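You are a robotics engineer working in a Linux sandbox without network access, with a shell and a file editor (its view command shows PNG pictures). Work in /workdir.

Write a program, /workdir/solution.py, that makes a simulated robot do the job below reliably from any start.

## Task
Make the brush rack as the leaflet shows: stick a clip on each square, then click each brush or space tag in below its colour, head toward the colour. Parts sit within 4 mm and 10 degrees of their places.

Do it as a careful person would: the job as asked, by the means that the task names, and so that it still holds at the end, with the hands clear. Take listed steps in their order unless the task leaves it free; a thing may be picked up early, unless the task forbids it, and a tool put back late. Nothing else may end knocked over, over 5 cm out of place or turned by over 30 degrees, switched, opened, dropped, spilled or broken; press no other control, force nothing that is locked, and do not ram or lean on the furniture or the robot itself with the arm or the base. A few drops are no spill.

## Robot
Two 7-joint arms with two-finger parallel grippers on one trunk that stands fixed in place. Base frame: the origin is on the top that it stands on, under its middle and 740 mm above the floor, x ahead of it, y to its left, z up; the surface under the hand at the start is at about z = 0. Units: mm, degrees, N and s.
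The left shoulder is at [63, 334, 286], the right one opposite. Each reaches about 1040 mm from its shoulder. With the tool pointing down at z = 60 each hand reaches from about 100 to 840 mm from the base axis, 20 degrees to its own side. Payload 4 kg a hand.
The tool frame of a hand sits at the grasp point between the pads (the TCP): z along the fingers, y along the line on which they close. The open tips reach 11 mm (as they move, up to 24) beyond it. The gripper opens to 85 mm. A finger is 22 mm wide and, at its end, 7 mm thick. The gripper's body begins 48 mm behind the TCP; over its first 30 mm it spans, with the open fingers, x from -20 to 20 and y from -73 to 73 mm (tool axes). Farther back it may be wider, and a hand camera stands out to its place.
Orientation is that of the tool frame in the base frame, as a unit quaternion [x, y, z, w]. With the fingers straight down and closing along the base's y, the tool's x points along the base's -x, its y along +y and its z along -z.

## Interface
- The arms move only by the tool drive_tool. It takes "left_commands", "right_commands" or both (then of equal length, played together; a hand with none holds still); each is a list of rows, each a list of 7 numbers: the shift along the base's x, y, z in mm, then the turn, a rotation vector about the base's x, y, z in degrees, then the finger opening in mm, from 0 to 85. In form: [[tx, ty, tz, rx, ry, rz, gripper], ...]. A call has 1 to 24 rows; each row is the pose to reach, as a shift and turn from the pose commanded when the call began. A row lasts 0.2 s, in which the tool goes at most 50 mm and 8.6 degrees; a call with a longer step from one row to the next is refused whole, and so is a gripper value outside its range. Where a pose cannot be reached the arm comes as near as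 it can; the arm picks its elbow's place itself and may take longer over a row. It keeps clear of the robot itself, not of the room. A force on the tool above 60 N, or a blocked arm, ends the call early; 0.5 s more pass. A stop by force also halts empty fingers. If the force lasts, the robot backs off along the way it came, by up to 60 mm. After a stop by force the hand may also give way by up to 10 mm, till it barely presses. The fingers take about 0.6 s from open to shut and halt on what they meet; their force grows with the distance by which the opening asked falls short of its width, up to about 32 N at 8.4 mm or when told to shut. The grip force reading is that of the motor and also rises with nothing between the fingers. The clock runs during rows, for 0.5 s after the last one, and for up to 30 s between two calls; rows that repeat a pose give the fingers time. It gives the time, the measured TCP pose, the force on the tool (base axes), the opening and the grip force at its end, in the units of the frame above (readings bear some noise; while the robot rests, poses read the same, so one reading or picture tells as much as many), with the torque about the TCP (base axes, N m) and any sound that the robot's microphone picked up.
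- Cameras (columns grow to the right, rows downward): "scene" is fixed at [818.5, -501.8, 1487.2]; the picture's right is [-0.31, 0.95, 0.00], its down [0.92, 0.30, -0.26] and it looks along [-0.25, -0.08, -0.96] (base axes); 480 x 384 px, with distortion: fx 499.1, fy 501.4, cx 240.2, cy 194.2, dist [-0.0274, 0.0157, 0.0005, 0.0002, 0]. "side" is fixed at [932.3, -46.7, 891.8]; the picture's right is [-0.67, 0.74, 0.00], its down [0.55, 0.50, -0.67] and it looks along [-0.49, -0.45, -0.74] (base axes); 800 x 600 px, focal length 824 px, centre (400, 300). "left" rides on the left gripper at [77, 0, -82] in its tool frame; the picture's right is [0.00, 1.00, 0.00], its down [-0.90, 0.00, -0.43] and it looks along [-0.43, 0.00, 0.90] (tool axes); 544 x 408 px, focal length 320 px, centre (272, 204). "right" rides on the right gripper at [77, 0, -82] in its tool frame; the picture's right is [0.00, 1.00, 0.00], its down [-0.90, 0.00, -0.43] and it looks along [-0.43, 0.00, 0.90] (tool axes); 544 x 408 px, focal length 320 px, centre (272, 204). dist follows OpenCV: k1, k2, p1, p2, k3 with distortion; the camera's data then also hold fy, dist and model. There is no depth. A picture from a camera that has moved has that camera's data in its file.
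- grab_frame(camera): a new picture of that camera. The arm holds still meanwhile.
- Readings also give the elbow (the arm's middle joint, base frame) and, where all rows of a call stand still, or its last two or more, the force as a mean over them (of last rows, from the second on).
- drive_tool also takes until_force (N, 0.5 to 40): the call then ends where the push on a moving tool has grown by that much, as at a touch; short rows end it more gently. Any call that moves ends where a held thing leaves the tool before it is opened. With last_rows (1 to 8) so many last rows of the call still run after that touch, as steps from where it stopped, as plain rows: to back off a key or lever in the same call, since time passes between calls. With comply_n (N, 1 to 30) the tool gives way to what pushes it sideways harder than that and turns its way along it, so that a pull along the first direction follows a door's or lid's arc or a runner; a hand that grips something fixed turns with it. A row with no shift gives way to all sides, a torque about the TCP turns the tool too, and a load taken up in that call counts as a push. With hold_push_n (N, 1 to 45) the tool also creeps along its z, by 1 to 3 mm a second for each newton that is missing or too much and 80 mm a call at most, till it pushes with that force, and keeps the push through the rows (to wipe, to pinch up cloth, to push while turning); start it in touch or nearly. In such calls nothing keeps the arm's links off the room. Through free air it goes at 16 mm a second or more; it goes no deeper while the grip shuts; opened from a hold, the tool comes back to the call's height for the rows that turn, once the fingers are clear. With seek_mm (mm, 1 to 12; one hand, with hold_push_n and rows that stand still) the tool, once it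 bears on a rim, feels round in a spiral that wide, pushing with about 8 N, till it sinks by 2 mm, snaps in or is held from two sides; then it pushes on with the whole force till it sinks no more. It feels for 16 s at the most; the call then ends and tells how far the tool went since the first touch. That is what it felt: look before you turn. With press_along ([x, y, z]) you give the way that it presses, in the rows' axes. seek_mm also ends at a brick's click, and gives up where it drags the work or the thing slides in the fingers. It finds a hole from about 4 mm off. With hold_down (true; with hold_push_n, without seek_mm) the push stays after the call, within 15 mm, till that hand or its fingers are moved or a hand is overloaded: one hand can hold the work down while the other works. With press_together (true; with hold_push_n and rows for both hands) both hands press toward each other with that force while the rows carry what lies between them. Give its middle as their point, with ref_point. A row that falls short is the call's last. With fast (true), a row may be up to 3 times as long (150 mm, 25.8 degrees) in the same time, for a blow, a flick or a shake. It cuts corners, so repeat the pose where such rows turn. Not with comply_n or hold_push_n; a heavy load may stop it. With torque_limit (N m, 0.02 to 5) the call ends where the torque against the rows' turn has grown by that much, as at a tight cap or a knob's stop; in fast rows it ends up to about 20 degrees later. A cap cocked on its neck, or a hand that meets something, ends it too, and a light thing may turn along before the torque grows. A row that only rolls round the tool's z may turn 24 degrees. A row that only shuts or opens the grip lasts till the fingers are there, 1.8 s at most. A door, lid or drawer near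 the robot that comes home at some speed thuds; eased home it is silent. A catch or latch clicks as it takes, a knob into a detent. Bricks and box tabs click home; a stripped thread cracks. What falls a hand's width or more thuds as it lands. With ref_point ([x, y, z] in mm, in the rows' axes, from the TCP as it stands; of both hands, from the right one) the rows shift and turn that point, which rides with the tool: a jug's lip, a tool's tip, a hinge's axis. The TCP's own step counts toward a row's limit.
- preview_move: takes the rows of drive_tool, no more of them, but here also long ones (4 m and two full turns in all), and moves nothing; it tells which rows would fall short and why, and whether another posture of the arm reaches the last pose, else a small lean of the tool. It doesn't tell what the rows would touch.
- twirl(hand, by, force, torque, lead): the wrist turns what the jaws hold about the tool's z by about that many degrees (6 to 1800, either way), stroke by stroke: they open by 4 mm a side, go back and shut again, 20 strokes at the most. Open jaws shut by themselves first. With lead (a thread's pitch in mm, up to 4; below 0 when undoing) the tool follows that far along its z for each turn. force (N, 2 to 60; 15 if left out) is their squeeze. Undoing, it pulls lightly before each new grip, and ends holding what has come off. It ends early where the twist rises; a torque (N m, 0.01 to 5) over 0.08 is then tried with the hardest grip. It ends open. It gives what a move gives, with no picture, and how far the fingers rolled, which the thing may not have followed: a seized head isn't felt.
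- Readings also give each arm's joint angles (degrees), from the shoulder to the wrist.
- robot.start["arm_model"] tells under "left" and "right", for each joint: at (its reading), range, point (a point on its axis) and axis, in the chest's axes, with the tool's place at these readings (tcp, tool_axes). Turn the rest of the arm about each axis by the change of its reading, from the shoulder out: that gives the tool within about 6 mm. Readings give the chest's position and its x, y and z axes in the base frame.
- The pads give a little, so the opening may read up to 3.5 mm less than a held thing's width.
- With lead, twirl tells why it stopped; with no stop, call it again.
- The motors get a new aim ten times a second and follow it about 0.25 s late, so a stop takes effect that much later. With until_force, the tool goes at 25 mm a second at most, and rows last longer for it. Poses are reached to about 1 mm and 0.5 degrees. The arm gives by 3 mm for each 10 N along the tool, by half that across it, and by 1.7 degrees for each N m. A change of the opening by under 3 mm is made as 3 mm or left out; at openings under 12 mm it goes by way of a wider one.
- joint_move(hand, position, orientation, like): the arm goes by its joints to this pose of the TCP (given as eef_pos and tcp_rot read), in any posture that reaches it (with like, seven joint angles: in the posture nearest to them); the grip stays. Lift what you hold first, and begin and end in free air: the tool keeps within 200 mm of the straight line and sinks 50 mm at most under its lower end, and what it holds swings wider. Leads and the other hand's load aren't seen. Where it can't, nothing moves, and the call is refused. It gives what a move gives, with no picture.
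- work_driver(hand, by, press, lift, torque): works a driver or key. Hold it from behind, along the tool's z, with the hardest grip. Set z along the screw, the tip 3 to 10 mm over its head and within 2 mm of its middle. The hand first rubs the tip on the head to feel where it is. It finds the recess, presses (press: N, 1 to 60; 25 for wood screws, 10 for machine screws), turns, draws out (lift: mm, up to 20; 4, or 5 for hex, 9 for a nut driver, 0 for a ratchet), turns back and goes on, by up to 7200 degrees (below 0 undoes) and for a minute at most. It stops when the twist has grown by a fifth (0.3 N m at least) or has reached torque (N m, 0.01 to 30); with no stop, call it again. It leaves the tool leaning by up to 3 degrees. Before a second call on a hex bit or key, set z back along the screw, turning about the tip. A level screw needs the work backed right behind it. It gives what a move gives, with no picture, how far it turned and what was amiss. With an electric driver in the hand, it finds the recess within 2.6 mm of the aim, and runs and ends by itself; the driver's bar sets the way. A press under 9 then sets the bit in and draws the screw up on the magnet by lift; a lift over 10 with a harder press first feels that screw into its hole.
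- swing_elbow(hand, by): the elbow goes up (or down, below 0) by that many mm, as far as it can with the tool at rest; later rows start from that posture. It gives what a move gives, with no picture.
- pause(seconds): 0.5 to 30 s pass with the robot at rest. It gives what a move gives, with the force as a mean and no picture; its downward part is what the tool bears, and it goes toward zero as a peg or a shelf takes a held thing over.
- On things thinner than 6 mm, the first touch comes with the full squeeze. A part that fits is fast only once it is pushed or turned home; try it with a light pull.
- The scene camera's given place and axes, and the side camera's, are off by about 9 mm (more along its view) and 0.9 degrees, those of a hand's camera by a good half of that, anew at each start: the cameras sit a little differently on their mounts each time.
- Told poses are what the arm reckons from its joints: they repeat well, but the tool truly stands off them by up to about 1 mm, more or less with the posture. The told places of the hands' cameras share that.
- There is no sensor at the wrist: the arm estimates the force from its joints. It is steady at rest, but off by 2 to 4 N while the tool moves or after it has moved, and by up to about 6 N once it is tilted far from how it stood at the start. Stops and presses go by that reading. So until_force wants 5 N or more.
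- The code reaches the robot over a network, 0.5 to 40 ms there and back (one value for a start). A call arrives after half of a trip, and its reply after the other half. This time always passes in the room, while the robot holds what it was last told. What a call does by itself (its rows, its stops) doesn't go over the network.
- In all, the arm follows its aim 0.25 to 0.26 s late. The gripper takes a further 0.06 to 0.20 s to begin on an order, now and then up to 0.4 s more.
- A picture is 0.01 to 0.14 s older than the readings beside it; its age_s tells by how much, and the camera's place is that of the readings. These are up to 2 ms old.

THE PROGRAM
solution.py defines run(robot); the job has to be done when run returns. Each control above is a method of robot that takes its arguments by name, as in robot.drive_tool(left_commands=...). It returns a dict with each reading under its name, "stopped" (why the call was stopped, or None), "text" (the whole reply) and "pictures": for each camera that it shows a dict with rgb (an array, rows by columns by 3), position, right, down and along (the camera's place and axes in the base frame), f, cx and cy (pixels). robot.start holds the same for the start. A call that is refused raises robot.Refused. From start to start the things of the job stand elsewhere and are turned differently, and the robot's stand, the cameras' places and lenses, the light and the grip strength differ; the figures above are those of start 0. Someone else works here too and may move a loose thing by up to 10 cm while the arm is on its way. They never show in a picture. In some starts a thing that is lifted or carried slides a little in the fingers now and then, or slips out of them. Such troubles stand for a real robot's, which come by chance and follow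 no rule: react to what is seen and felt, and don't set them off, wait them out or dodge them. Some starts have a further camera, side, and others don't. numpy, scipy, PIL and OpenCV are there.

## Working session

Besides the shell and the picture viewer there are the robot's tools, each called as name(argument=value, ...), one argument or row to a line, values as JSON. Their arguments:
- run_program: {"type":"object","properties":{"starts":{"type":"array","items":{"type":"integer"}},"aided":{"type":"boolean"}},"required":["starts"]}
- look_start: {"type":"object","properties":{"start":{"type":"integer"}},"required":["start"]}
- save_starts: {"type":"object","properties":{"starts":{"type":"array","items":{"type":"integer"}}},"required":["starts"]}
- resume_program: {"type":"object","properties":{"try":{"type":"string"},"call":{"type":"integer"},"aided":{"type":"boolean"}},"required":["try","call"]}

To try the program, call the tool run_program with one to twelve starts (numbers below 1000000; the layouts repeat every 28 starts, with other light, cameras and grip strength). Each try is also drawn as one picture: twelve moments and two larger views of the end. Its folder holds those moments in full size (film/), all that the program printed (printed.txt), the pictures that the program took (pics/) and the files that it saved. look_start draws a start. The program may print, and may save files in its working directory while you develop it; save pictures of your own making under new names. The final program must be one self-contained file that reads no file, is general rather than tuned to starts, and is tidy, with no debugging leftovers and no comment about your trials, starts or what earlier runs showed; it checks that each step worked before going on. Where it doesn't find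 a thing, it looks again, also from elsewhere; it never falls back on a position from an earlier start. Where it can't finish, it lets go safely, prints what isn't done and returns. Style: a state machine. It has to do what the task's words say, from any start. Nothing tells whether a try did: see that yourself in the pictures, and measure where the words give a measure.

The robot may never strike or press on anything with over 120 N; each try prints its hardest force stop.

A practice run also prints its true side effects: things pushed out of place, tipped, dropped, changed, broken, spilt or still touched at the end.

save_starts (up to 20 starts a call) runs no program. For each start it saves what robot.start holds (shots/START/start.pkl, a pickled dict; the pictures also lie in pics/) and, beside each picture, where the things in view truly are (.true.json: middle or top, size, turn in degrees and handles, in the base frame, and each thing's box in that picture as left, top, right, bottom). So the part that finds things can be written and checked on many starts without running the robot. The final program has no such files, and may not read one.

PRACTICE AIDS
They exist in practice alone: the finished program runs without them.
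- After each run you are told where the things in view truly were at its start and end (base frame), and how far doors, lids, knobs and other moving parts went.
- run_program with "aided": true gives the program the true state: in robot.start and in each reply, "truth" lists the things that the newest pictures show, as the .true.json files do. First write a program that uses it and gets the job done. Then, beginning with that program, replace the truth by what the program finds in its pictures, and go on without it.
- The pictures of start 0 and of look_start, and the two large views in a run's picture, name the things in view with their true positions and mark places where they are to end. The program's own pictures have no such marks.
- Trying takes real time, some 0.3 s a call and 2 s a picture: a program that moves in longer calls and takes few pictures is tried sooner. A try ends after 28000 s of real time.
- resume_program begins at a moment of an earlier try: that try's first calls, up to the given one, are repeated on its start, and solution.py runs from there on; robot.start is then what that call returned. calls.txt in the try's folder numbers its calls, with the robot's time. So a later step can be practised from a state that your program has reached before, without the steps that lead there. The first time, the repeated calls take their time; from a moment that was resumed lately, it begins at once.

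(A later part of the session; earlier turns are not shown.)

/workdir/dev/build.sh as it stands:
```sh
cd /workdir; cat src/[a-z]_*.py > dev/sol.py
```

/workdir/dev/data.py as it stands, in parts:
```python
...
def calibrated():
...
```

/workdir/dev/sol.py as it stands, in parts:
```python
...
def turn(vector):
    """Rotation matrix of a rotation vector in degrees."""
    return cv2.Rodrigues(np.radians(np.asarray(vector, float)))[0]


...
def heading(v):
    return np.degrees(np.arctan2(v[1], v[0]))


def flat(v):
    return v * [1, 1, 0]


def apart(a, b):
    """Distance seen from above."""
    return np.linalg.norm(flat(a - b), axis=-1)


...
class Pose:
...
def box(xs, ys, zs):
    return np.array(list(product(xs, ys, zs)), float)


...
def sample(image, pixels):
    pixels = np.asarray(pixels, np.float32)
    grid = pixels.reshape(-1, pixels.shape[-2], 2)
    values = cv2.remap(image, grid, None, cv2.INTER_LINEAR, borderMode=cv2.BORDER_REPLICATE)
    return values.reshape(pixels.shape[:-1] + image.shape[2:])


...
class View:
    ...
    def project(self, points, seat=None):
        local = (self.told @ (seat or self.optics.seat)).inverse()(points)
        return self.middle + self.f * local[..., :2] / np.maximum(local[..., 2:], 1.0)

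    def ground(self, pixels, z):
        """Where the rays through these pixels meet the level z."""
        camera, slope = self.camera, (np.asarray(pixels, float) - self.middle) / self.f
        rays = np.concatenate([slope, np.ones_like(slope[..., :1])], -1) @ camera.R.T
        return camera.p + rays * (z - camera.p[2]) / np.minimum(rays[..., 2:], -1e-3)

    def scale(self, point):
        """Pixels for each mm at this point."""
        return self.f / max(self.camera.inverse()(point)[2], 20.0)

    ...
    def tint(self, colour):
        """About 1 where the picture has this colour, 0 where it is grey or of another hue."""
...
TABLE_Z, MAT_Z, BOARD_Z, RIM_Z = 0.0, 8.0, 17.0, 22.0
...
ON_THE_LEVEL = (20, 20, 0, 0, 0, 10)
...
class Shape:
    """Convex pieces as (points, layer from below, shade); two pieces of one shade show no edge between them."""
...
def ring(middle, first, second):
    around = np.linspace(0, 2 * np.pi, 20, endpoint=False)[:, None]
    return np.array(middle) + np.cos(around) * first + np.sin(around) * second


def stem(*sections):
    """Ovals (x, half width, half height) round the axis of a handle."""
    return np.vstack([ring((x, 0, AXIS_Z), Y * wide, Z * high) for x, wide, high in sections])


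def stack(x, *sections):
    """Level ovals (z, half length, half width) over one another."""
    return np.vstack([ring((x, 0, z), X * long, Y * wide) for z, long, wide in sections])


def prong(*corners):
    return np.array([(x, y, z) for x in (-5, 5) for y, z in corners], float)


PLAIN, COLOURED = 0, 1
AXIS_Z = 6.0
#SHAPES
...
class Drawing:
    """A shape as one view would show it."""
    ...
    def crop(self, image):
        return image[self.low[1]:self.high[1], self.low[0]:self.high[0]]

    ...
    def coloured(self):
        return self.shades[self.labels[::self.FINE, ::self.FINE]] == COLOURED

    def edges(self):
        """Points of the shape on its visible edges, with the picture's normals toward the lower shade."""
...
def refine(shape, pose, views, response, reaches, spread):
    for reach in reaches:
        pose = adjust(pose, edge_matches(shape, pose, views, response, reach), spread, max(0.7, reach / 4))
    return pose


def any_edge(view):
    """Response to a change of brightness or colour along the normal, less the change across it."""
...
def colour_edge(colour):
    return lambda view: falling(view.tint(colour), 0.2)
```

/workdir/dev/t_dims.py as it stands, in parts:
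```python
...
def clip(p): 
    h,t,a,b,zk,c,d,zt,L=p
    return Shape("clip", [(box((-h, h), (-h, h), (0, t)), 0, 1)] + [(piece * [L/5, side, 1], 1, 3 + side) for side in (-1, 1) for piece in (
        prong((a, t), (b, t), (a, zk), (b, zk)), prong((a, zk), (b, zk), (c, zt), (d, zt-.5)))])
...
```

View /workdir/dev/m.png

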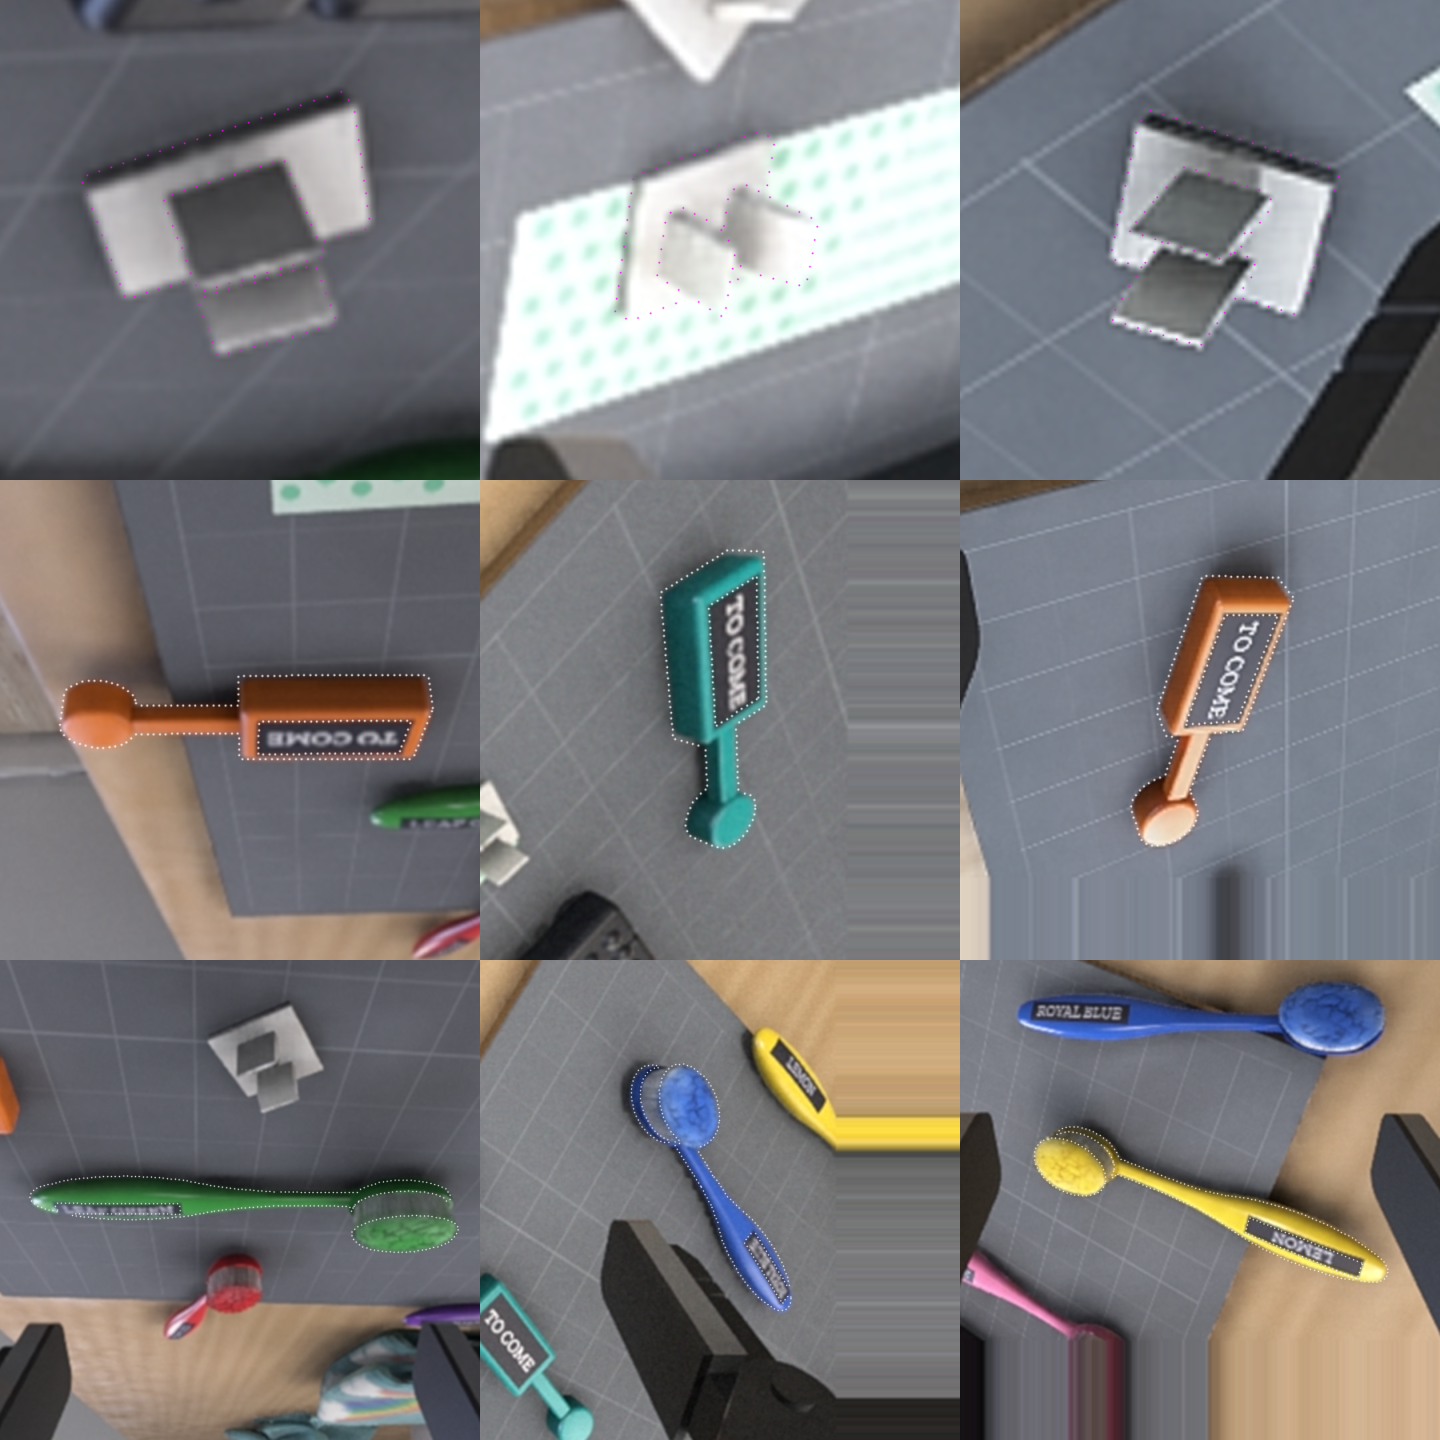

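```bash
cd /workdir && python3 - <<'EOF'
s=open('src/c_parts.py').read()
i,j=s.index('AXIS_Z = 6.0'),s.index('#END\n')+5
s=s[:i]+'''AXIS_Z = 5.5
CLIP = Shape("clip", [(box((-11, 11), (-11, 11), (1.2, 2.5)), 0, 1)] + [
    (piece * [1, side, 1], 1, 3 + side) for side in (-1, 1) for piece in (
        prong((4, 2.5), (6.6, 2.5), (4, 8.5), (6.6, 8.5)), prong((4, 8.5), (6.6, 8.5), (6.1, 13.7), (7, 13.5)))])
BRUSH = Shape("brush", [
    (stem((92.6, 1.5, 1), (91, 3.8, 2.4), (87.7, 5.5, 3.4), (77.7, 8.4, 5.2), (67.7, 9.7, 6), (57.7, 10.1, 6.2),
          (47.7, 9.6, 5.9), (37.7, 8.2, 5.2), (27.7, 6, 4)), 0, COLOURED),
    (stem((27.7, 6, 4), (17.7, 4.2, 3.1)), 0, COLOURED),
    (stem((17.7, 4.2, 3.1), (5, 3.4, 2.6)), 0, COLOURED),
    (stem((5, 3.4, 2.6), (-24, 3.4, 2.6)), 0, COLOURED),
    (stack(-38.7, (0, 7, 4.5), (2.5, 14.5, 9.3), (5.3, 18, 12), (8.6, 17.4, 11.5)), 0, COLOURED),
    (np.vstack([box((39.3, 83), (-3.6, 3.6), (9.5,)), box((50, 68), (-3.6, 3.6), (10.5,))]), 1, PLAIN),
    (stack(-38.7, (8.6, 16.7, 11), (18.7, 18, 12.1)), 1, PLAIN),
    (stack(-38.7, (18.7, 18, 12.1), (20.8, 16.6, 11.2), (24, 7, 4.5)), 2, COLOURED)])
TAG = Shape("space tag", [
    (np.vstack([box((12.7, 56), (-11.2, 11.2), (1, 10)), box((13.7, 55), (-10.2, 10.2), (0, 11))]), 0, COLOURED),
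    (box((-15, 14), (-3.4, 3.4), (3.3, 7.8)), 0, COLOURED),
    (stack(-21, (0, 8.6, 8.6), (8.4, 8.6, 8.6)), 0, COLOURED),
    (box((17.2, 51.7), (-7.7, 7.7), (11,)), 1, PLAIN)])
'''+s[j:]
s+='''

# ---------------------------------------------------------------- finding the parts

ANY_WAY = (10, 10, 5, 12, 12, 12)


@dataclass
class Sighting:
    shape: Shape
    pose: Pose
    score: float

    @property
    def middle(self):
        return self.pose(self.shape.middle)

    @property
    def spine(self):
        return self.pose(self.shape.spine)


def resting(shape, rotation, middle, level):
    """The shape so turned, with its middle over this point and its lowest point on this level."""
    lowest = (shape.points @ rotation[2]).min()
    return Pose(rotation, flat(middle - rotation @ shape.middle) + Z * (level - min(lowest, 0)))


def settle(shape, pose, views, response):
    """Lays a pose that is all but flat on the table, mat or board quite flat on it."""
    level = min((TABLE_Z, MAT_Z, BOARD_Z), key=lambda z: abs(z - pose.p[2]))
    laid = resting(shape, turn(Z * heading(pose.R @ X)), pose(shape.middle), level)
    laid.p[2] = level
    if pose.tilt > 7 or abs(pose(shape.spine) - laid(shape.spine))[:, 2].max() > 2.2:
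        return pose
    return refine(shape, laid, views, response, (2, 2), ON_THE_LEVEL)


def overlap(shape, pose, views, colour):
    """How well the shape's coloured patches cover those in the pictures, from 0 to 1."""
    both, either = 0, 1
    for view in views:
        drawing = Drawing(shape, pose, view)
        near = cv2.dilate((drawing.labels[::2, ::2] > 0).astype(np.uint8), np.ones((17, 17), np.uint8))
        counted = (near > 0) & (drawing.crop(view.clear) > 0)
        drawn, seen = drawing.coloured[counted], drawing.crop(view.tint(colour))[counted] > 0.55
        both, either = both + np.sum(drawn & seen), either + np.sum(drawn | seen)
    return both / either


def colour_streaks(view, colour):
    """Middle, direction and length of each long patch of this colour."""
    mask = ((view.tint(colour) > 0.62) & (view.clear > 0)).astype(np.uint8)
    count, labels = cv2.connectedComponents(cv2.dilate(cv2.medianBlur(mask, 3), np.ones((11, 11), np.uint8)))
    streaks = []
    for label in np.flatnonzero(np.bincount(labels[mask > 0], minlength=count)[1:] > 120) + 1:
        points = view.ground(np.argwhere((labels == label) & (mask > 0))[:, ::-1], MAT_Z + AXIS_Z)
        mean = points.mean(0)
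        direction = np.linalg.eigh(np.cov(points.T))[1][:, 2]
        low, high = np.percentile((points - mean) @ direction, (0.3, 99.7))
        if 45 < high - low < 230:
            streaks.append((mean + direction * (low + high) / 2, direction, high - low))
    return streaks


def fit_coloured(views, colour, streak, rolls):
    """The brush or tag that best explains a streak."""
    middle, direction, length = streak
    response, tries = colour_edge(colour), []
    shapes = [BRUSH] * (length > 90) + [TAG] * (length < 125)
    spread = ANY_WAY if len(views) > 1 else (10, 10, 0.3, 1, 1, 12)
    for shape, end, roll in product(shapes, (0, 180), rolls):
        pose = resting(shape, turn(Z * (heading(direction) + end)) @ turn(X * roll), middle, MAT_Z)
        pose = refine(shape, pose, views, response, (16, 8, 4), spread)
        tries.append(Sighting(shape, pose, overlap(shape, pose, views, colour)))
    for best in sorted(tries, key=lambda s: -s.score)[:3]:
        best.pose = refine(best.shape, best.pose, views, response, (4, 3, 2), spread)
        best.score = overlap(best.shape, best.pose, views, colour)
    best = max(tries, key=lambda s: s.score)
    return Sighting(best.shape, settle(best.shape, best.pose, views, response), best.score)


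def clip_spots(view):
    """Colourless patches as large as a clip that stand out all round, each with how clearly it does."""
    centre = view.ground(view.middle, MAT_Z + 3)
    steps = np.arange(-330, 331, 2.0)
    grid = centre + box(steps, steps, (0,)).reshape(len(steps), len(steps), 3)
    pixels = view.project(grid)
    clear, light, chroma = (sample(image, pixels) for image in (view.clear, view.light, view.chroma))
    near_light, near_chroma, far_light, far_chroma = (
        cv2.GaussianBlur(image, (0, 0), blur) for blur in (2.2, 1.3) for image in (light, chroma))
    contrasts = []
    for step in np.round(ring((0, 0, 0), X * 10, Y * 10)[:, :2]).astype(int):
        darker = near_light - np.roll(far_light, step, (0, 1))
        other = np.linalg.norm(np.roll(far_chroma, step, (0, 1)) - near_chroma, axis=-1)
        contrasts.append(np.maximum(darker, 2.2 * other))
    score = np.sort(contrasts, 0)[3] - np.maximum(np.linalg.norm(near_chroma, axis=-1) - 0.06, 0) * 4
    score = cv2.GaussianBlur(score, (0, 0), 1) * (near_light > np.log(75)) * ndimage.minimum_filter(clear, 9)
    peaks = (score == ndimage.maximum_filter(score, 13)) & (score > 0.1)
    return list(zip(grid[peaks], score[peaks]))


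def stances(tilt, step, period=360):
    return [turn(Z * yaw) @ turn(tilt) for yaw in range(0, period, step)]


UPRIGHT = stances((0, 0, 0), 10, 180)
ASLANT = [rotation for way in range(0, 180, 45) for rotation in stances(turn(Z * way) @ X * 22, 15)]
FALLEN = stances(X * 107, 15) + stances(Y * 115, 15) + stances(X * 180, 15, 180)


def edge_score(pose, views):
    """How much of a clip's edges the pictures show, from 0 to 1."""
    found = [np.zeros(8)]
    for view in views:
        points, normals = Drawing(CLIP, pose, view).edges()
        if len(points):
            found.append(any_edge(view)(view.project(pose(points))[:, None], normals)[:, 0])
    return np.concatenate(found).mean()


def scan_clip(view, rotations, near, places):
    """For each of these rotations, how well a clip's edges match with the clip at each of these places."""
    shifts = view.project(places + Z * 5) - view.project(near + Z * 5)
    reach = int(min(abs(shifts).max(), 150)) + 2
    half = reach + int(22 * view.scale(near))
    corner = np.round(view.project(near + Z * 5)) - half
    window = corner + np.mgrid[:2 * half + 1, :2 * half + 1][::-1].transpose(1, 2, 0)
    maps = []
    for normal in ring((0, 0, 0), X, Y)[:10, :2]:
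        strength = any_edge(view)(window, np.tile(np.float32(normal), (len(window), 1)))
        maps.append(cv2.dilate(strength * sample(view.clear, window), np.ones((3, 3), np.uint8)))
    scores = []
    for rotation in rotations:
        pose = resting(CLIP, rotation, near, near[2])
        points, normals = Drawing(CLIP, pose, view).edges()
        total = np.zeros((2 * reach + 1, 2 * reach + 1), np.float32)
        starts = np.clip(np.round(view.project(pose(points)) - corner) - reach, 0, 2 * (half - reach)).astype(int)
        for (u, v), way in zip(starts, np.round(heading(normals.T) / 18).astype(int) % 10):
            total += maps[way][v:v + len(total), u:u + len(total)]
        scores.append(sample(total, shifts + reach) / (len(points) + 4))
    return np.array(scores)


def fit_clip(views, near, radius, levels, rotations=UPRIGHT + ASLANT + FALLEN):
    """The clip that best explains the edges within this radius."""
    near, steps = flat(near) + Z * np.mean(levels), np.arange(-radius, radius + 0.1, 0.7)
    places = flat(near) + box(steps, steps, levels)
    scores = sum(scan_clip(view, rotations, near, places) for view in views)
    spread = (3, 3, 3, 8, 8, 8) if len(views) > 1 else (3, 3, 0.2, 1, 1, 8)
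    tries = []
    for i in np.argsort(-scores.max(1))[:8]:
        place = places[scores[i].argmax()]
        pose = refine(CLIP, resting(CLIP, rotations[i], place, place[2]), views, any_edge, (3, 2, 1.5, 1.5), spread)
        tries.append(Sighting(CLIP, pose, edge_score(pose, views)))
    best = max(tries, key=lambda s: s.score)
    return Sighting(CLIP, settle(CLIP, best.pose, views, any_edge), best.score)
'''
s=s.replace("[BRUSH] * (length > 90) + [TAG] * (length < 125)","[shape for shape, fits in ((BRUSH, length > 90), (TAG, length < 125)) if fits]")
open('src/c_parts.py','w').write(s)
EOF
sh dev/build.sh; cd dev; cat > t_survey.py <<'EOF'
from data import *
from sol import *
import time
np.set_printoptions(precision=2,suppress=True,linewidth=200)
D=calibrated()
for s,d in D.items():
    V=[v for v in d['V'] if v.tag=='survey']; t0=time.time()
    C=[np.array(t['centre']) for t in d['T'] if 'clip' in t['name']]
    S=[x for v in V for x in clip_spots(v)]
    true=[max([sc for p,sc in S if apart(p,c)<12],default=0) for c in C]
    false=sorted([(round(float(sc),2),int(p[0]),int(p[1])) for p,sc in S if min(apart(p,c) for c in C)>=12])[::-1]
    t1=time.time()
    print(s,np.sort(true),len(false),false[:4])
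    out=[]
    for col in d['op'].colours:
        F=sorted([fit_coloured([v],col,k,(0,)) for v in V for k in colour_streaks(v,col)],key=lambda f:-f.score)
        if not F: out.append('NONE'); continue
        e=min(apart(F[0].middle,np.array(t['centre'])) for t in d['T'])
        out.append('%s %.2f e%.0f (%.2f)'%(F[0].shape.name[:1],F[0].score,e,max([f.score for f in F if apart(f.middle,F[0].middle)>70],default=0)))
    print('     ',' | '.join(out),'%.1f %.1f'%(t1-t0,time.time()-t1))
EOF
python3 t_survey.py
```

```text
0 [0.19 0.24 0.36 0.36 0.36 0.37 0.42 0.43] 167 [(0.41, 245, 5), (0.39, 215, -26), (0.38, 207, -54), (0.36, 447, -1088)]
      b 0.88 e1 (0.19) | s 0.86 e1 (0.38) | b 0.84 e0 (0.36) | b 0.86 e0 (0.17) | s 0.80 e0 (0.00) | b 0.80 e5 (0.00) | b 0.80 e1 (0.00) | b 0.83 e108 (0.31) 0.8 0.6
1 [0.15 0.2  0.3  0.32 0.32 0.34 0.36 0.37] 137 [(0.39, 422, -1105), (0.39, 419, -1105), (0.37, 273, -123), (0.36, 247, -113)]
      b 0.89 e1 (0.19) | s 0.82 e2 (0.31) | b 0.86 e1 (0.32) | b 0.84 e1 (0.26) | s 0.86 e1 (0.00) | b 0.80 e3 (0.00) | b 0.87 e0 (0.00) | b 0.84 e62 (0.00) 0.7 0.6
3 [0.19 0.2  0.24 0.34 0.35 0.36 0.37 0.38] 119 [(0.4, 249, -113), (0.4, 213, -45), (0.39, 277, -123), (0.38, 221, -83)]
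      b 0.90 e1 (0.19) | s 0.81 e2 (0.32) | b 0.82 e2 (0.33) | b 0.91 e1 (0.22) | s 0.81 e2 (0.00) | b 0.89 e1 (0.00) | b 0.88 e1 (0.00) | b 0.83 e194 (0.00) 0.6 0.6
5 [0.21 0.22 0.3  0.37 0.38 0.38 0.39 0.42] 123 [(0.43, 449, -1136), (0.43, 247, 9), (0.41, 470, -1109), (0.41, 215, -24)]
      b 0.88 e1 (0.00) | s 0.87 e2 (0.33) | b 0.83 e2 (0.33) | b 0.87 e3 (0.16) | s 0.81 e3 (0.15) | b 0.84 e2 (0.19) | b 0.88 e1 (0.00) | b 0.47 e106 (0.27) 0.7 0.5
7 [0.21 0.22 0.24 0.29 0.37 0.4  0.4  0.45] 128 [(0.39, 274, -125), (0.38, 248, -115), (0.37, 218, -83), (0.37, 212, -41)]
      b 0.88 e2 (0.26) | s 0.73 e1 (0.29) | b 0.77 e2 (0.28) | b 0.84 e1 (0.23) | s 0.89 e1 (0.00) | b 0.82 e2 (0.00) | b 0.90 e1 (0.00) | b 0.81 e114 (0.00) 0.7 0.6
11 [0.23 0.3  0.35 0.36 0.36 0.36 0.37 0.37] 147 [(0.4, 314, -1151), (0.4, 314, -1153), (0.4, 249, -114), (0.4, 211, -44)]
      b 0.90 e1 (0.18) | s 0.88 e0 (0.29) | b 0.87 e1 (0.31) | b 0.90 e1 (0.26) | s 0.84 e1 (0.00) | b 0.87 e2 (0.00) | b 0.88 e1 (0.00) | b 0.86 e53 (0.00) 0.6 0.7
13 [0.22 0.23 0.31 0.35 0.36 0.37 0.37 0.43] 175 [(0.45, 235, -825), (0.4, 247, -114), (0.39, 273, -124), (0.39, 213, -42)]
      b 0.90 e1 (0.17) | s 0.91 e1 (0.26) | b 0.86 e0 (0.27) | b 0.90 e1 (0.19) | s 0.85 e1 (0.00) | b 0.83 e2 (0.00) | b 0.73 e4 (0.00) | b 0.87 e71 (0.00) 0.7 0.6
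16 [0.34 0.35 0.35 0.35 0.36 0.37 0.39 0.39] 126 [(0.51, 555, -372), (0.45, 556, -365), (0.38, 276, -123), (0.37, 246, -111)]
      b 0.80 e1 (0.00) | s 0.82 e1 (0.31) | b 0.79 e1 (0.33) | b 0.88 e1 (0.25) | s 0.81 e1 (0.00) | b 0.63 e3 (0.00) | b 0.87 e1 (0.00) | b 0.84 e117 (0.00) 0.6 0.6
20 [0.16 0.18 0.19 0.31 0.32 0.37 0.37 0.37] 114 [(0.38, 272, -124), (0.38, 210, -44), (0.36, 297, -1075), (0.36, 246, -114)]
      b 0.91 e2 (0.19) | s 0.87 e2 (0.29) | b 0.88 e1 (0.32) | b 0.89 e2 (0.22) | s 0.86 e1 (0.00) | b 0.73 e5 (0.00) | b 0.85 e1 (0.00) | b 0.83 e129 (0.00) 0.6 0.6
21 [0.23 0.24 0.3  0.32 0.34 0.36 0.38 0.39] 170 [(0.47, 247, -1148), (0.46, 389, -1102), (0.46, 173, -1044), (0.43, 251, -1146)]
      b 0.91 e1 (0.00) | s 0.87 e1 (0.29) | b 0.88 e1 (0.30) | b 0.85 e1 (0.23) | s 0.83 e2 (0.00) | b 0.67 e2 (0.00) | b 0.86 e1 (0.00) | b 0.82 e152 (0.00) 0.7 0.6
22 [0.18 0.23 0.34 0.34 0.36 0.37 0.37 0.38] 114 [(0.39, 276, -125), (0.38, 180, -1089), (0.37, 250, -115), (0.37, 212, -45)]
      b 0.84 e1 (0.21) | s 0.62 e2 (0.31) | b 0.82 e2 (0.30) | b 0.86 e5 (0.23) | s 0.85 e1 (0.00) | b 0.84 e1 (0.00) | b 0.85 e1 (0.00) | b 0.84 e91 (0.00) 0.6 0.6
24 [0.13 0.16 0.18 0.24 0.33 0.37 0.37 0.4 ] 156 [(0.39, 272, -171), (0.39, 216, -67), (0.39, 210, -93), (0.38, 246, -161)]
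      b 0.90 e1 (0.00) | s 0.78 e0 (0.30) | b 0.84 e1 (0.26) | b 0.88 e1 (0.19) | s 0.91 e1 (0.00) | b 0.84 e1 (0.00) | b 0.69 e4 (0.00) | b 0.88 e143 (0.00) 0.7 0.6
```

```bash
cd /workdir && ls . src dev runs | head -120 && cat src/a_geometry.py src/b_vision.py
```

```text
.:
dev
pics
runs
shots
solution.py
src
start0

dev:
base.py
build.sh
cal.pkl
collect.py
data.py
geo.py
m.png
m1.png
meas.py
mont.py
pr.sh
scenes0.png
scenes1.png
showlog.py
sol.py
t_cal.py
t_dims.py
t_survey.py
truth.py

runs:
002_start1
004_start0
005_start0
006_start0
007_start0
008_start0
009_start0
010_start0
011_start0
012_start0
013_start0
014_start0
015_start0
016_start0
017_start0
018_start0
019_start0
020_start0
021_start0
022_start0
023_start0
024_start0
025_start0
025_start5
026_start1
026_start11
026_start13
026_start16
026_start20
026_start21
026_start22
026_start24
026_start3
026_start7

src:
a_geometry.py
b_vision.py
c_parts.py
"""Builds the brush rack: a clip on every square, then every brush and tag clicked in below its colour."""
from dataclasses import dataclass
from functools import cached_property
from itertools import product

import cv2
import numpy as np
from scipy import ndimage
from scipy.spatial.transform import Rotation

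# ---------------------------------------------------------------- geometry (mm, degrees)

X, Y, Z = np.eye(3)


def turn(vector):
    """Rotation matrix of a rotation vector in degrees."""
    return cv2.Rodrigues(np.radians(np.asarray(vector, float)))[0]


def turn_vector(matrix):
    return Rotation.from_matrix(matrix).as_rotvec(degrees=True)


def unit(v):
    return v / np.maximum(np.linalg.norm(v, axis=-1, keepdims=True), 1e-9)


def angle(a, b):
    return np.degrees(np.arccos(np.clip(unit(a) @ unit(b), -1, 1)))


def swing(a, b):
    """Rotation vector of the least turn that takes direction a to direction b."""
    return unit(np.cross(a, b)) * angle(a, b)


def heading(v):
    return np.degrees(np.arctan2(v[1], v[0]))


def flat(v):
    return v * [1, 1, 0]


def apart(a, b):
    """Distance seen from above."""
    return np.linalg.norm(flat(a - b), axis=-1)


@dataclass
class Pose:
    R: np.ndarray
    p: np.ndarray

    def __call__(self, points):
        return np.asarray(points, float) @ self.R.T + self.p

    def __matmul__(self, other):
        return Pose(self.R @ other.R, self(other.p))

    def inverse(self):
        return Pose(self.R.T, -self.p @ self.R)

    def moved(self, shift, rotation=(0, 0, 0)):
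        """Shifted, and turned about its own origin, along the outer axes."""
        return Pose(turn(rotation) @ self.R, self.p + shift)

    @property
    def tilt(self):
        return angle(self.R @ Z, Z)


def level_pose(position, yaw=0.0):
    return Pose(turn(Z * yaw), np.array(position, float))


def box(xs, ys, zs):
    return np.array(list(product(xs, ys, zs)), float)


# ---------------------------------------------------------------- pictures

# The hand camera in the tool frame as told; its axes are the picture's right, down and along.
CAMERA = Pose(np.array([Y, unit(np.array([-0.903, 0, -0.43])), unit(np.array([-0.43, 0, 0.903]))]).T,
              np.array([77.0, 0.0, -81.6]))


def tip_depth(opening):
    """How far the fingertips reach beyond the TCP."""
    return np.interp(opening, [10, 22, 40, 60, 85], [24.4, 24.2, 22.6, 19.0, 11.0])


def finger_hulls(opening):
    """Convex pieces, in the tool frame, that cover the fingers and their links."""
    half, tip = opening / 2, tip_depth(opening)
    pad = np.vstack([box((-11, 11), (half, half + 7), (tip,)), box((-11, 11), (half, half + 13), (tip - 6, tip - 40))])
    link = np.vstack([box((-14, 14), (half, half + 24), (tip - 38, tip - 50)), box((-20, 20), (4, 62), (-75,))])
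    return [hull * [1, side, 1] for hull in (pad, link) for side in (-1, 1)]


def fill(mask, pixels, value=1):
    hull = cv2.convexHull(np.round(np.clip(pixels, -4000, 4000) * 8).astype(np.int32))
    cv2.fillConvexPoly(mask, hull, value, shift=3)


def sample(image, pixels):
    pixels = np.asarray(pixels, np.float32)
    grid = pixels.reshape(-1, pixels.shape[-2], 2)
    values = cv2.remap(image, grid, None, cv2.INTER_LINEAR, borderMode=cv2.BORDER_REPLICATE)
    return values.reshape(pixels.shape[:-1] + image.shape[2:])


class Optics:
    """What is learnt about the hand camera in this run: its true seat and its colour cast."""

    def __init__(self):
        self.seat = level_pose([0, 0, 0])
        self.white = np.ones(3, np.float32)


class View:
    """One picture of the hand camera."""

    def __init__(self, picture, optics, opening):
        self.picture, self.optics, self.opening = picture, optics, opening
        axes = np.array([picture["right"], picture["down"], picture["along"]], float).T
        self.told = Pose(Rotation.from_matrix(axes).as_matrix(), np.array(picture["position"], float))
        self.tool = self.told @ CAMERA.inverse()
        self.f = picture["f"]
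        self.middle = np.array([picture["cx"], picture["cy"]]) - 0.5
        self.shape = picture["rgb"].shape[:2]
        self.tints = {}

    @property
    def camera(self):
        return self.told @ self.optics.seat

    def project(self, points, seat=None):
        local = (self.told @ (seat or self.optics.seat)).inverse()(points)
        return self.middle + self.f * local[..., :2] / np.maximum(local[..., 2:], 1.0)

    def ground(self, pixels, z):
        """Where the rays through these pixels meet the level z."""
        camera, slope = self.camera, (np.asarray(pixels, float) - self.middle) / self.f
        rays = np.concatenate([slope, np.ones_like(slope[..., :1])], -1) @ camera.R.T
        return camera.p + rays * (z - camera.p[2]) / np.minimum(rays[..., 2:], -1e-3)

    def scale(self, point):
        """Pixels for each mm at this point."""
        return self.f / max(self.camera.inverse()(point)[2], 20.0)

    def shows(self, points):
        return sample(self.clear, self.project(np.atleast_2d(points))) > 0.99

    @cached_property
    def clear(self):
        """1 where the fingers hide nothing."""
        hidden = np.zeros(self.shape, np.uint8)
        for hull in finger_hulls(self.opening):
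            fill(hidden, self.project(self.tool(hull)))
        hidden[[0, -1]] = hidden[:, [0, -1]] = 1
        return 1 - cv2.dilate(hidden, np.ones((5, 5), np.uint8)).astype(np.float32)

    @cached_property
    def rgb(self):
        return cv2.GaussianBlur(self.picture["rgb"].astype(np.float32), (0, 0), 0.7) / self.optics.white

    @cached_property
    def light(self):
        return np.log(self.rgb.mean(-1) + 12)

    @cached_property
    def chroma(self):
        """Colour without brightness: its direction is the hue, its length the saturation."""
        opponents = np.array([[1, 0], [-0.5, 0.866], [-0.5, -0.866]], np.float32)
        return self.rgb @ opponents / (self.rgb.max(-1, keepdims=True) + 12)

    @cached_property
    def saturation(self):
        return np.linalg.norm(self.chroma, axis=-1)

    @cached_property
    def structure(self):
        """Products (xx, xy, yy) of the gradients of brightness and colour."""
        channels = np.dstack([self.light, 2.5 * cv2.GaussianBlur(self.chroma, (0, 0), 0.6)])
        dy, dx = np.gradient(channels, axis=(0, 1))
        return np.dstack([(dx * dx).sum(-1), (dx * dy).sum(-1), (dy * dy).sum(-1)])

    def tint(self, colour):
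        """About 1 where the picture has this colour, 0 where it is grey or of another hue."""
        key = tuple(colour)
        if key not in self.tints:
            u, v = colour / (colour @ colour)
            across = np.maximum(abs(self.chroma @ np.float32([-v, u])) - 0.1, 0)
            self.tints[key] = np.clip(self.chroma @ np.float32([u, v]) - 2 * across, 0, 1.1)
        return self.tints[key]


# ---------------------------------------------------------------- fitting models to edges

@dataclass
class Matches:
    """Model points, each with the line in the picture on which it was seen."""
    view: View
    points: np.ndarray
    pixels: np.ndarray
    normals: np.ndarray
    weights: np.ndarray

    def misses(self, pose, seat=None):
        return np.sum((self.view.project(pose(self.points), seat) - self.pixels) * self.normals, -1)


def seek(view, pose, points, normals, response, reach):
    """Looks along each normal for the peak of response(pixels, normals), which runs from 0 to 1."""
    steps = np.arange(-np.ceil(reach) - 0.5, np.ceil(reach) + 1, 0.5)
    pixels = view.project(pose(points))
    strength = response(pixels[:, None] + normals[:, None] * steps[:, None], normals)
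    rows = np.arange(len(points))
    best = 1 + np.argmax((strength * np.exp(-0.3 * (steps / reach) ** 2))[:, 1:-1], 1)
    before, peak, after = (strength[rows, best + i] for i in (-1, 0, 1))
    finer = np.clip(0.5 * (after - before) / np.maximum(2 * peak - before - after, 1e-6), -1, 1)
    return Matches(view, points, pixels + normals * (steps[best] + finer / 2)[:, None], normals, np.maximum(peak, 0))


def soften(strength, half):
    strength = np.maximum(strength, 0)
    return strength / (strength + half)


def falling(image, half):
    """Response to a drop of this image along the normal."""
    def response(pixels, normals):
        return soften(sample(image, pixels - normals[:, None]) - sample(image, pixels + normals[:, None]), half)
    return response


def dark_line(image):
    def response(pixels, normals):
        sides = np.minimum(*(sample(image, pixels + side * normals[:, None]) for side in (-2.5, 2.5)))
        return soften(sides - sample(image, pixels), 0.08)
    return response


def least_change(misses, weights, spread, slack):
    """The change, about as large as spread, that best cancels misses(change); misses over slack count less."""
    spread = np.asarray(spread, float)
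    start = misses(np.zeros(len(spread)))
    slopes = np.array([(misses(step * 0.02) - start) / 0.02 for step in np.eye(len(spread))]).T * spread
    change = np.zeros(len(spread))
    for widen in (8, 4, 2, 1, 1):
        trust = weights / (1 + ((start + slopes @ change) / (slack * widen)) ** 2)
        change = -np.linalg.solve((slopes.T * trust) @ slopes + np.eye(len(spread)), (slopes.T * trust) @ start)
    return change * spread


def adjust(pose, matches, spread, slack=0.7):
    """The pose moved onto its matches; spread limits its shifts and turns along the base's axes."""
    if not matches:
        return pose
    change = least_change(lambda d: np.concatenate([m.misses(pose.moved(d[:3], d[3:])) for m in matches]),
                          np.concatenate([m.weights for m in matches]), spread, slack)
    return pose.moved(change[:3], change[3:])


# ---------------------------------------------------------------- the frame

# The frame's origin is the middle of its board; x runs from the colours to the squares, y along their rows.
TABLE_Z, MAT_Z, BOARD_Z, RIM_Z = 0.0, 8.0, 17.0, 22.0
FRAME_HALF, RIM_WIDTH = np.array([119.0, 203.0]), 17.0
SLOTS, PITCH = 8, 45.0
SLOT_Y = PITCH * (np.arange(SLOTS) - (SLOTS - 1) / 2)
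SWATCHES, SQUARES = box((-89.1,), SLOT_Y, (0,)), box((-22.0,), SLOT_Y, (0,))
SWATCH_HALF, SQUARE_HALF = np.array([7.0, 17.0, 0]), np.array([12.2, 12.2, 0])
ON_THE_LEVEL = (20, 20, 0, 0, 0, 10)


def colour_spots(view):
    """Middles and colours of the coloured patches that have the shape of a swatch."""
    count, labels, stats, _ = cv2.connectedComponentsWithStats(
        ((view.saturation > 0.2) & (view.rgb.max(-1) > 60)).astype(np.uint8), connectivity=4)
    spots = []
    for label in range(1, count):
        if not 80 < stats[label, cv2.CC_STAT_AREA] < 8000:
            continue
        inside = labels == label
        pixels = np.argwhere(inside)[:, ::-1]
        (x, y), sides, _ = cv2.minAreaRect(view.ground(pixels, BOARD_Z)[:, :2].astype(np.float32))
        if abs(min(sides) - 14) < 4 and abs(max(sides) - 34) < 4.5:
            spots.append((np.array([x, y, BOARD_Z]), np.median(view.chroma[inside], 0)))
    return spots


def discover_frame(view):
    """The frame's pose and its colours in their order, if the picture shows the whole row of them."""
    spots = colour_spots(view)
    for (first, _), (last, _) in product(spots, repeat=2):
        if abs(apart(first, last) / (PITCH * (SLOTS - 1)) - 1) > 0.07:
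            continue
        row = [min(spots, key=lambda s: apart(s[0], at)) for at in np.linspace(first, last, SLOTS)]
        if apart(np.array([s[0] for s in row]), np.linspace(first, last, SLOTS)).max() > 4:
            continue
        yaw = heading(last - first) - 90
        pose = level_pose((first + last) / 2 - turn(Z * yaw) @ SWATCHES.mean(0), yaw)
        board, rim = (np.median(sample(view.light, view.project(pose(SWATCHES + X * d)))) for d in (21, -21))
        if board > rim + 0.3:
            return pose, np.array([s[1] for s in row])
    return None


def spot_matches(view, colours):
    """The swatches in a picture, told apart by their colours."""
    found = [(np.argmin(np.linalg.norm(colours - colour, axis=1)), at) for at, colour in colour_spots(view)]
    if len(found) < 3:
        return []
    points, pixels = SWATCHES[[i for i, _ in found]], view.project([at for _, at in found])
    return [Matches(view, points, pixels, np.tile(n, (len(found), 1)), np.ones(len(found))) for n in np.eye(2)]


def frame_matches(view, pose, bare, reach):
    """The outlines of the swatches, and of the squares that are still bare."""
    sides = [(n, n + np.cross(Z, n) * t) for n in (X, Y, -X, -Y) for t in np.linspace(-0.6, 0.6, 5)]
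    outward, border = np.array(sides).transpose(1, 0, 2)
    matches = []
    for middles, half, response in ((SWATCHES, SWATCH_HALF, falling(view.saturation, 0.15)),
                                    (SQUARES[list(bare)], SQUARE_HALF, dark_line(view.light))):
        if not len(middles):
            continue
        points, normals = (middles[:, None] + border * half).reshape(-1, 3), np.tile(outward, (len(middles), 1))
        seen = view.shows(pose(points - 2 * normals)) & view.shows(pose(points + 2 * normals))
        if seen.any():
            normals = unit(view.project(pose(points + normals)) - view.project(pose(points)))
            matches.append(seek(view, pose, points[seen], normals[seen], response, reach))
    return matches


def calibrate(optics, views, pose, colours):
    """Finds the camera's seat and the frame's pose together; gives the pose and what misfit is left (pixels)."""
    def improve(pose, matches, slack):
        def misses(d):
            return np.concatenate([m.misses(pose.moved(d[:3], d[3:6]), optics.seat.moved(d[6:9], d[9:]))
                                   for m in matches])
        change = least_change(misses, np.concatenate([m.weights for m in matches]),
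                              ON_THE_LEVEL + (4, 4, 8, 0.6, 0.6, 0.6), slack)
        left = np.median(abs(misses(change)))
        optics.seat = optics.seat.moved(change[6:9], change[9:])
        return pose.moved(change[:3], change[3:6]), left

    spots = [m for view in views for m in spot_matches(view, colours)]
    if len(spots) < 6:
        return pose, np.inf
    for slack in (5, 1.5, 1.5):
        pose, left = improve(pose, spots, slack)
    for reach in (5, 3, 2):
        pose, left = improve(pose, [m for v in views for m in frame_matches(v, pose, range(SLOTS), reach)], 0.7)
    return pose, left
```

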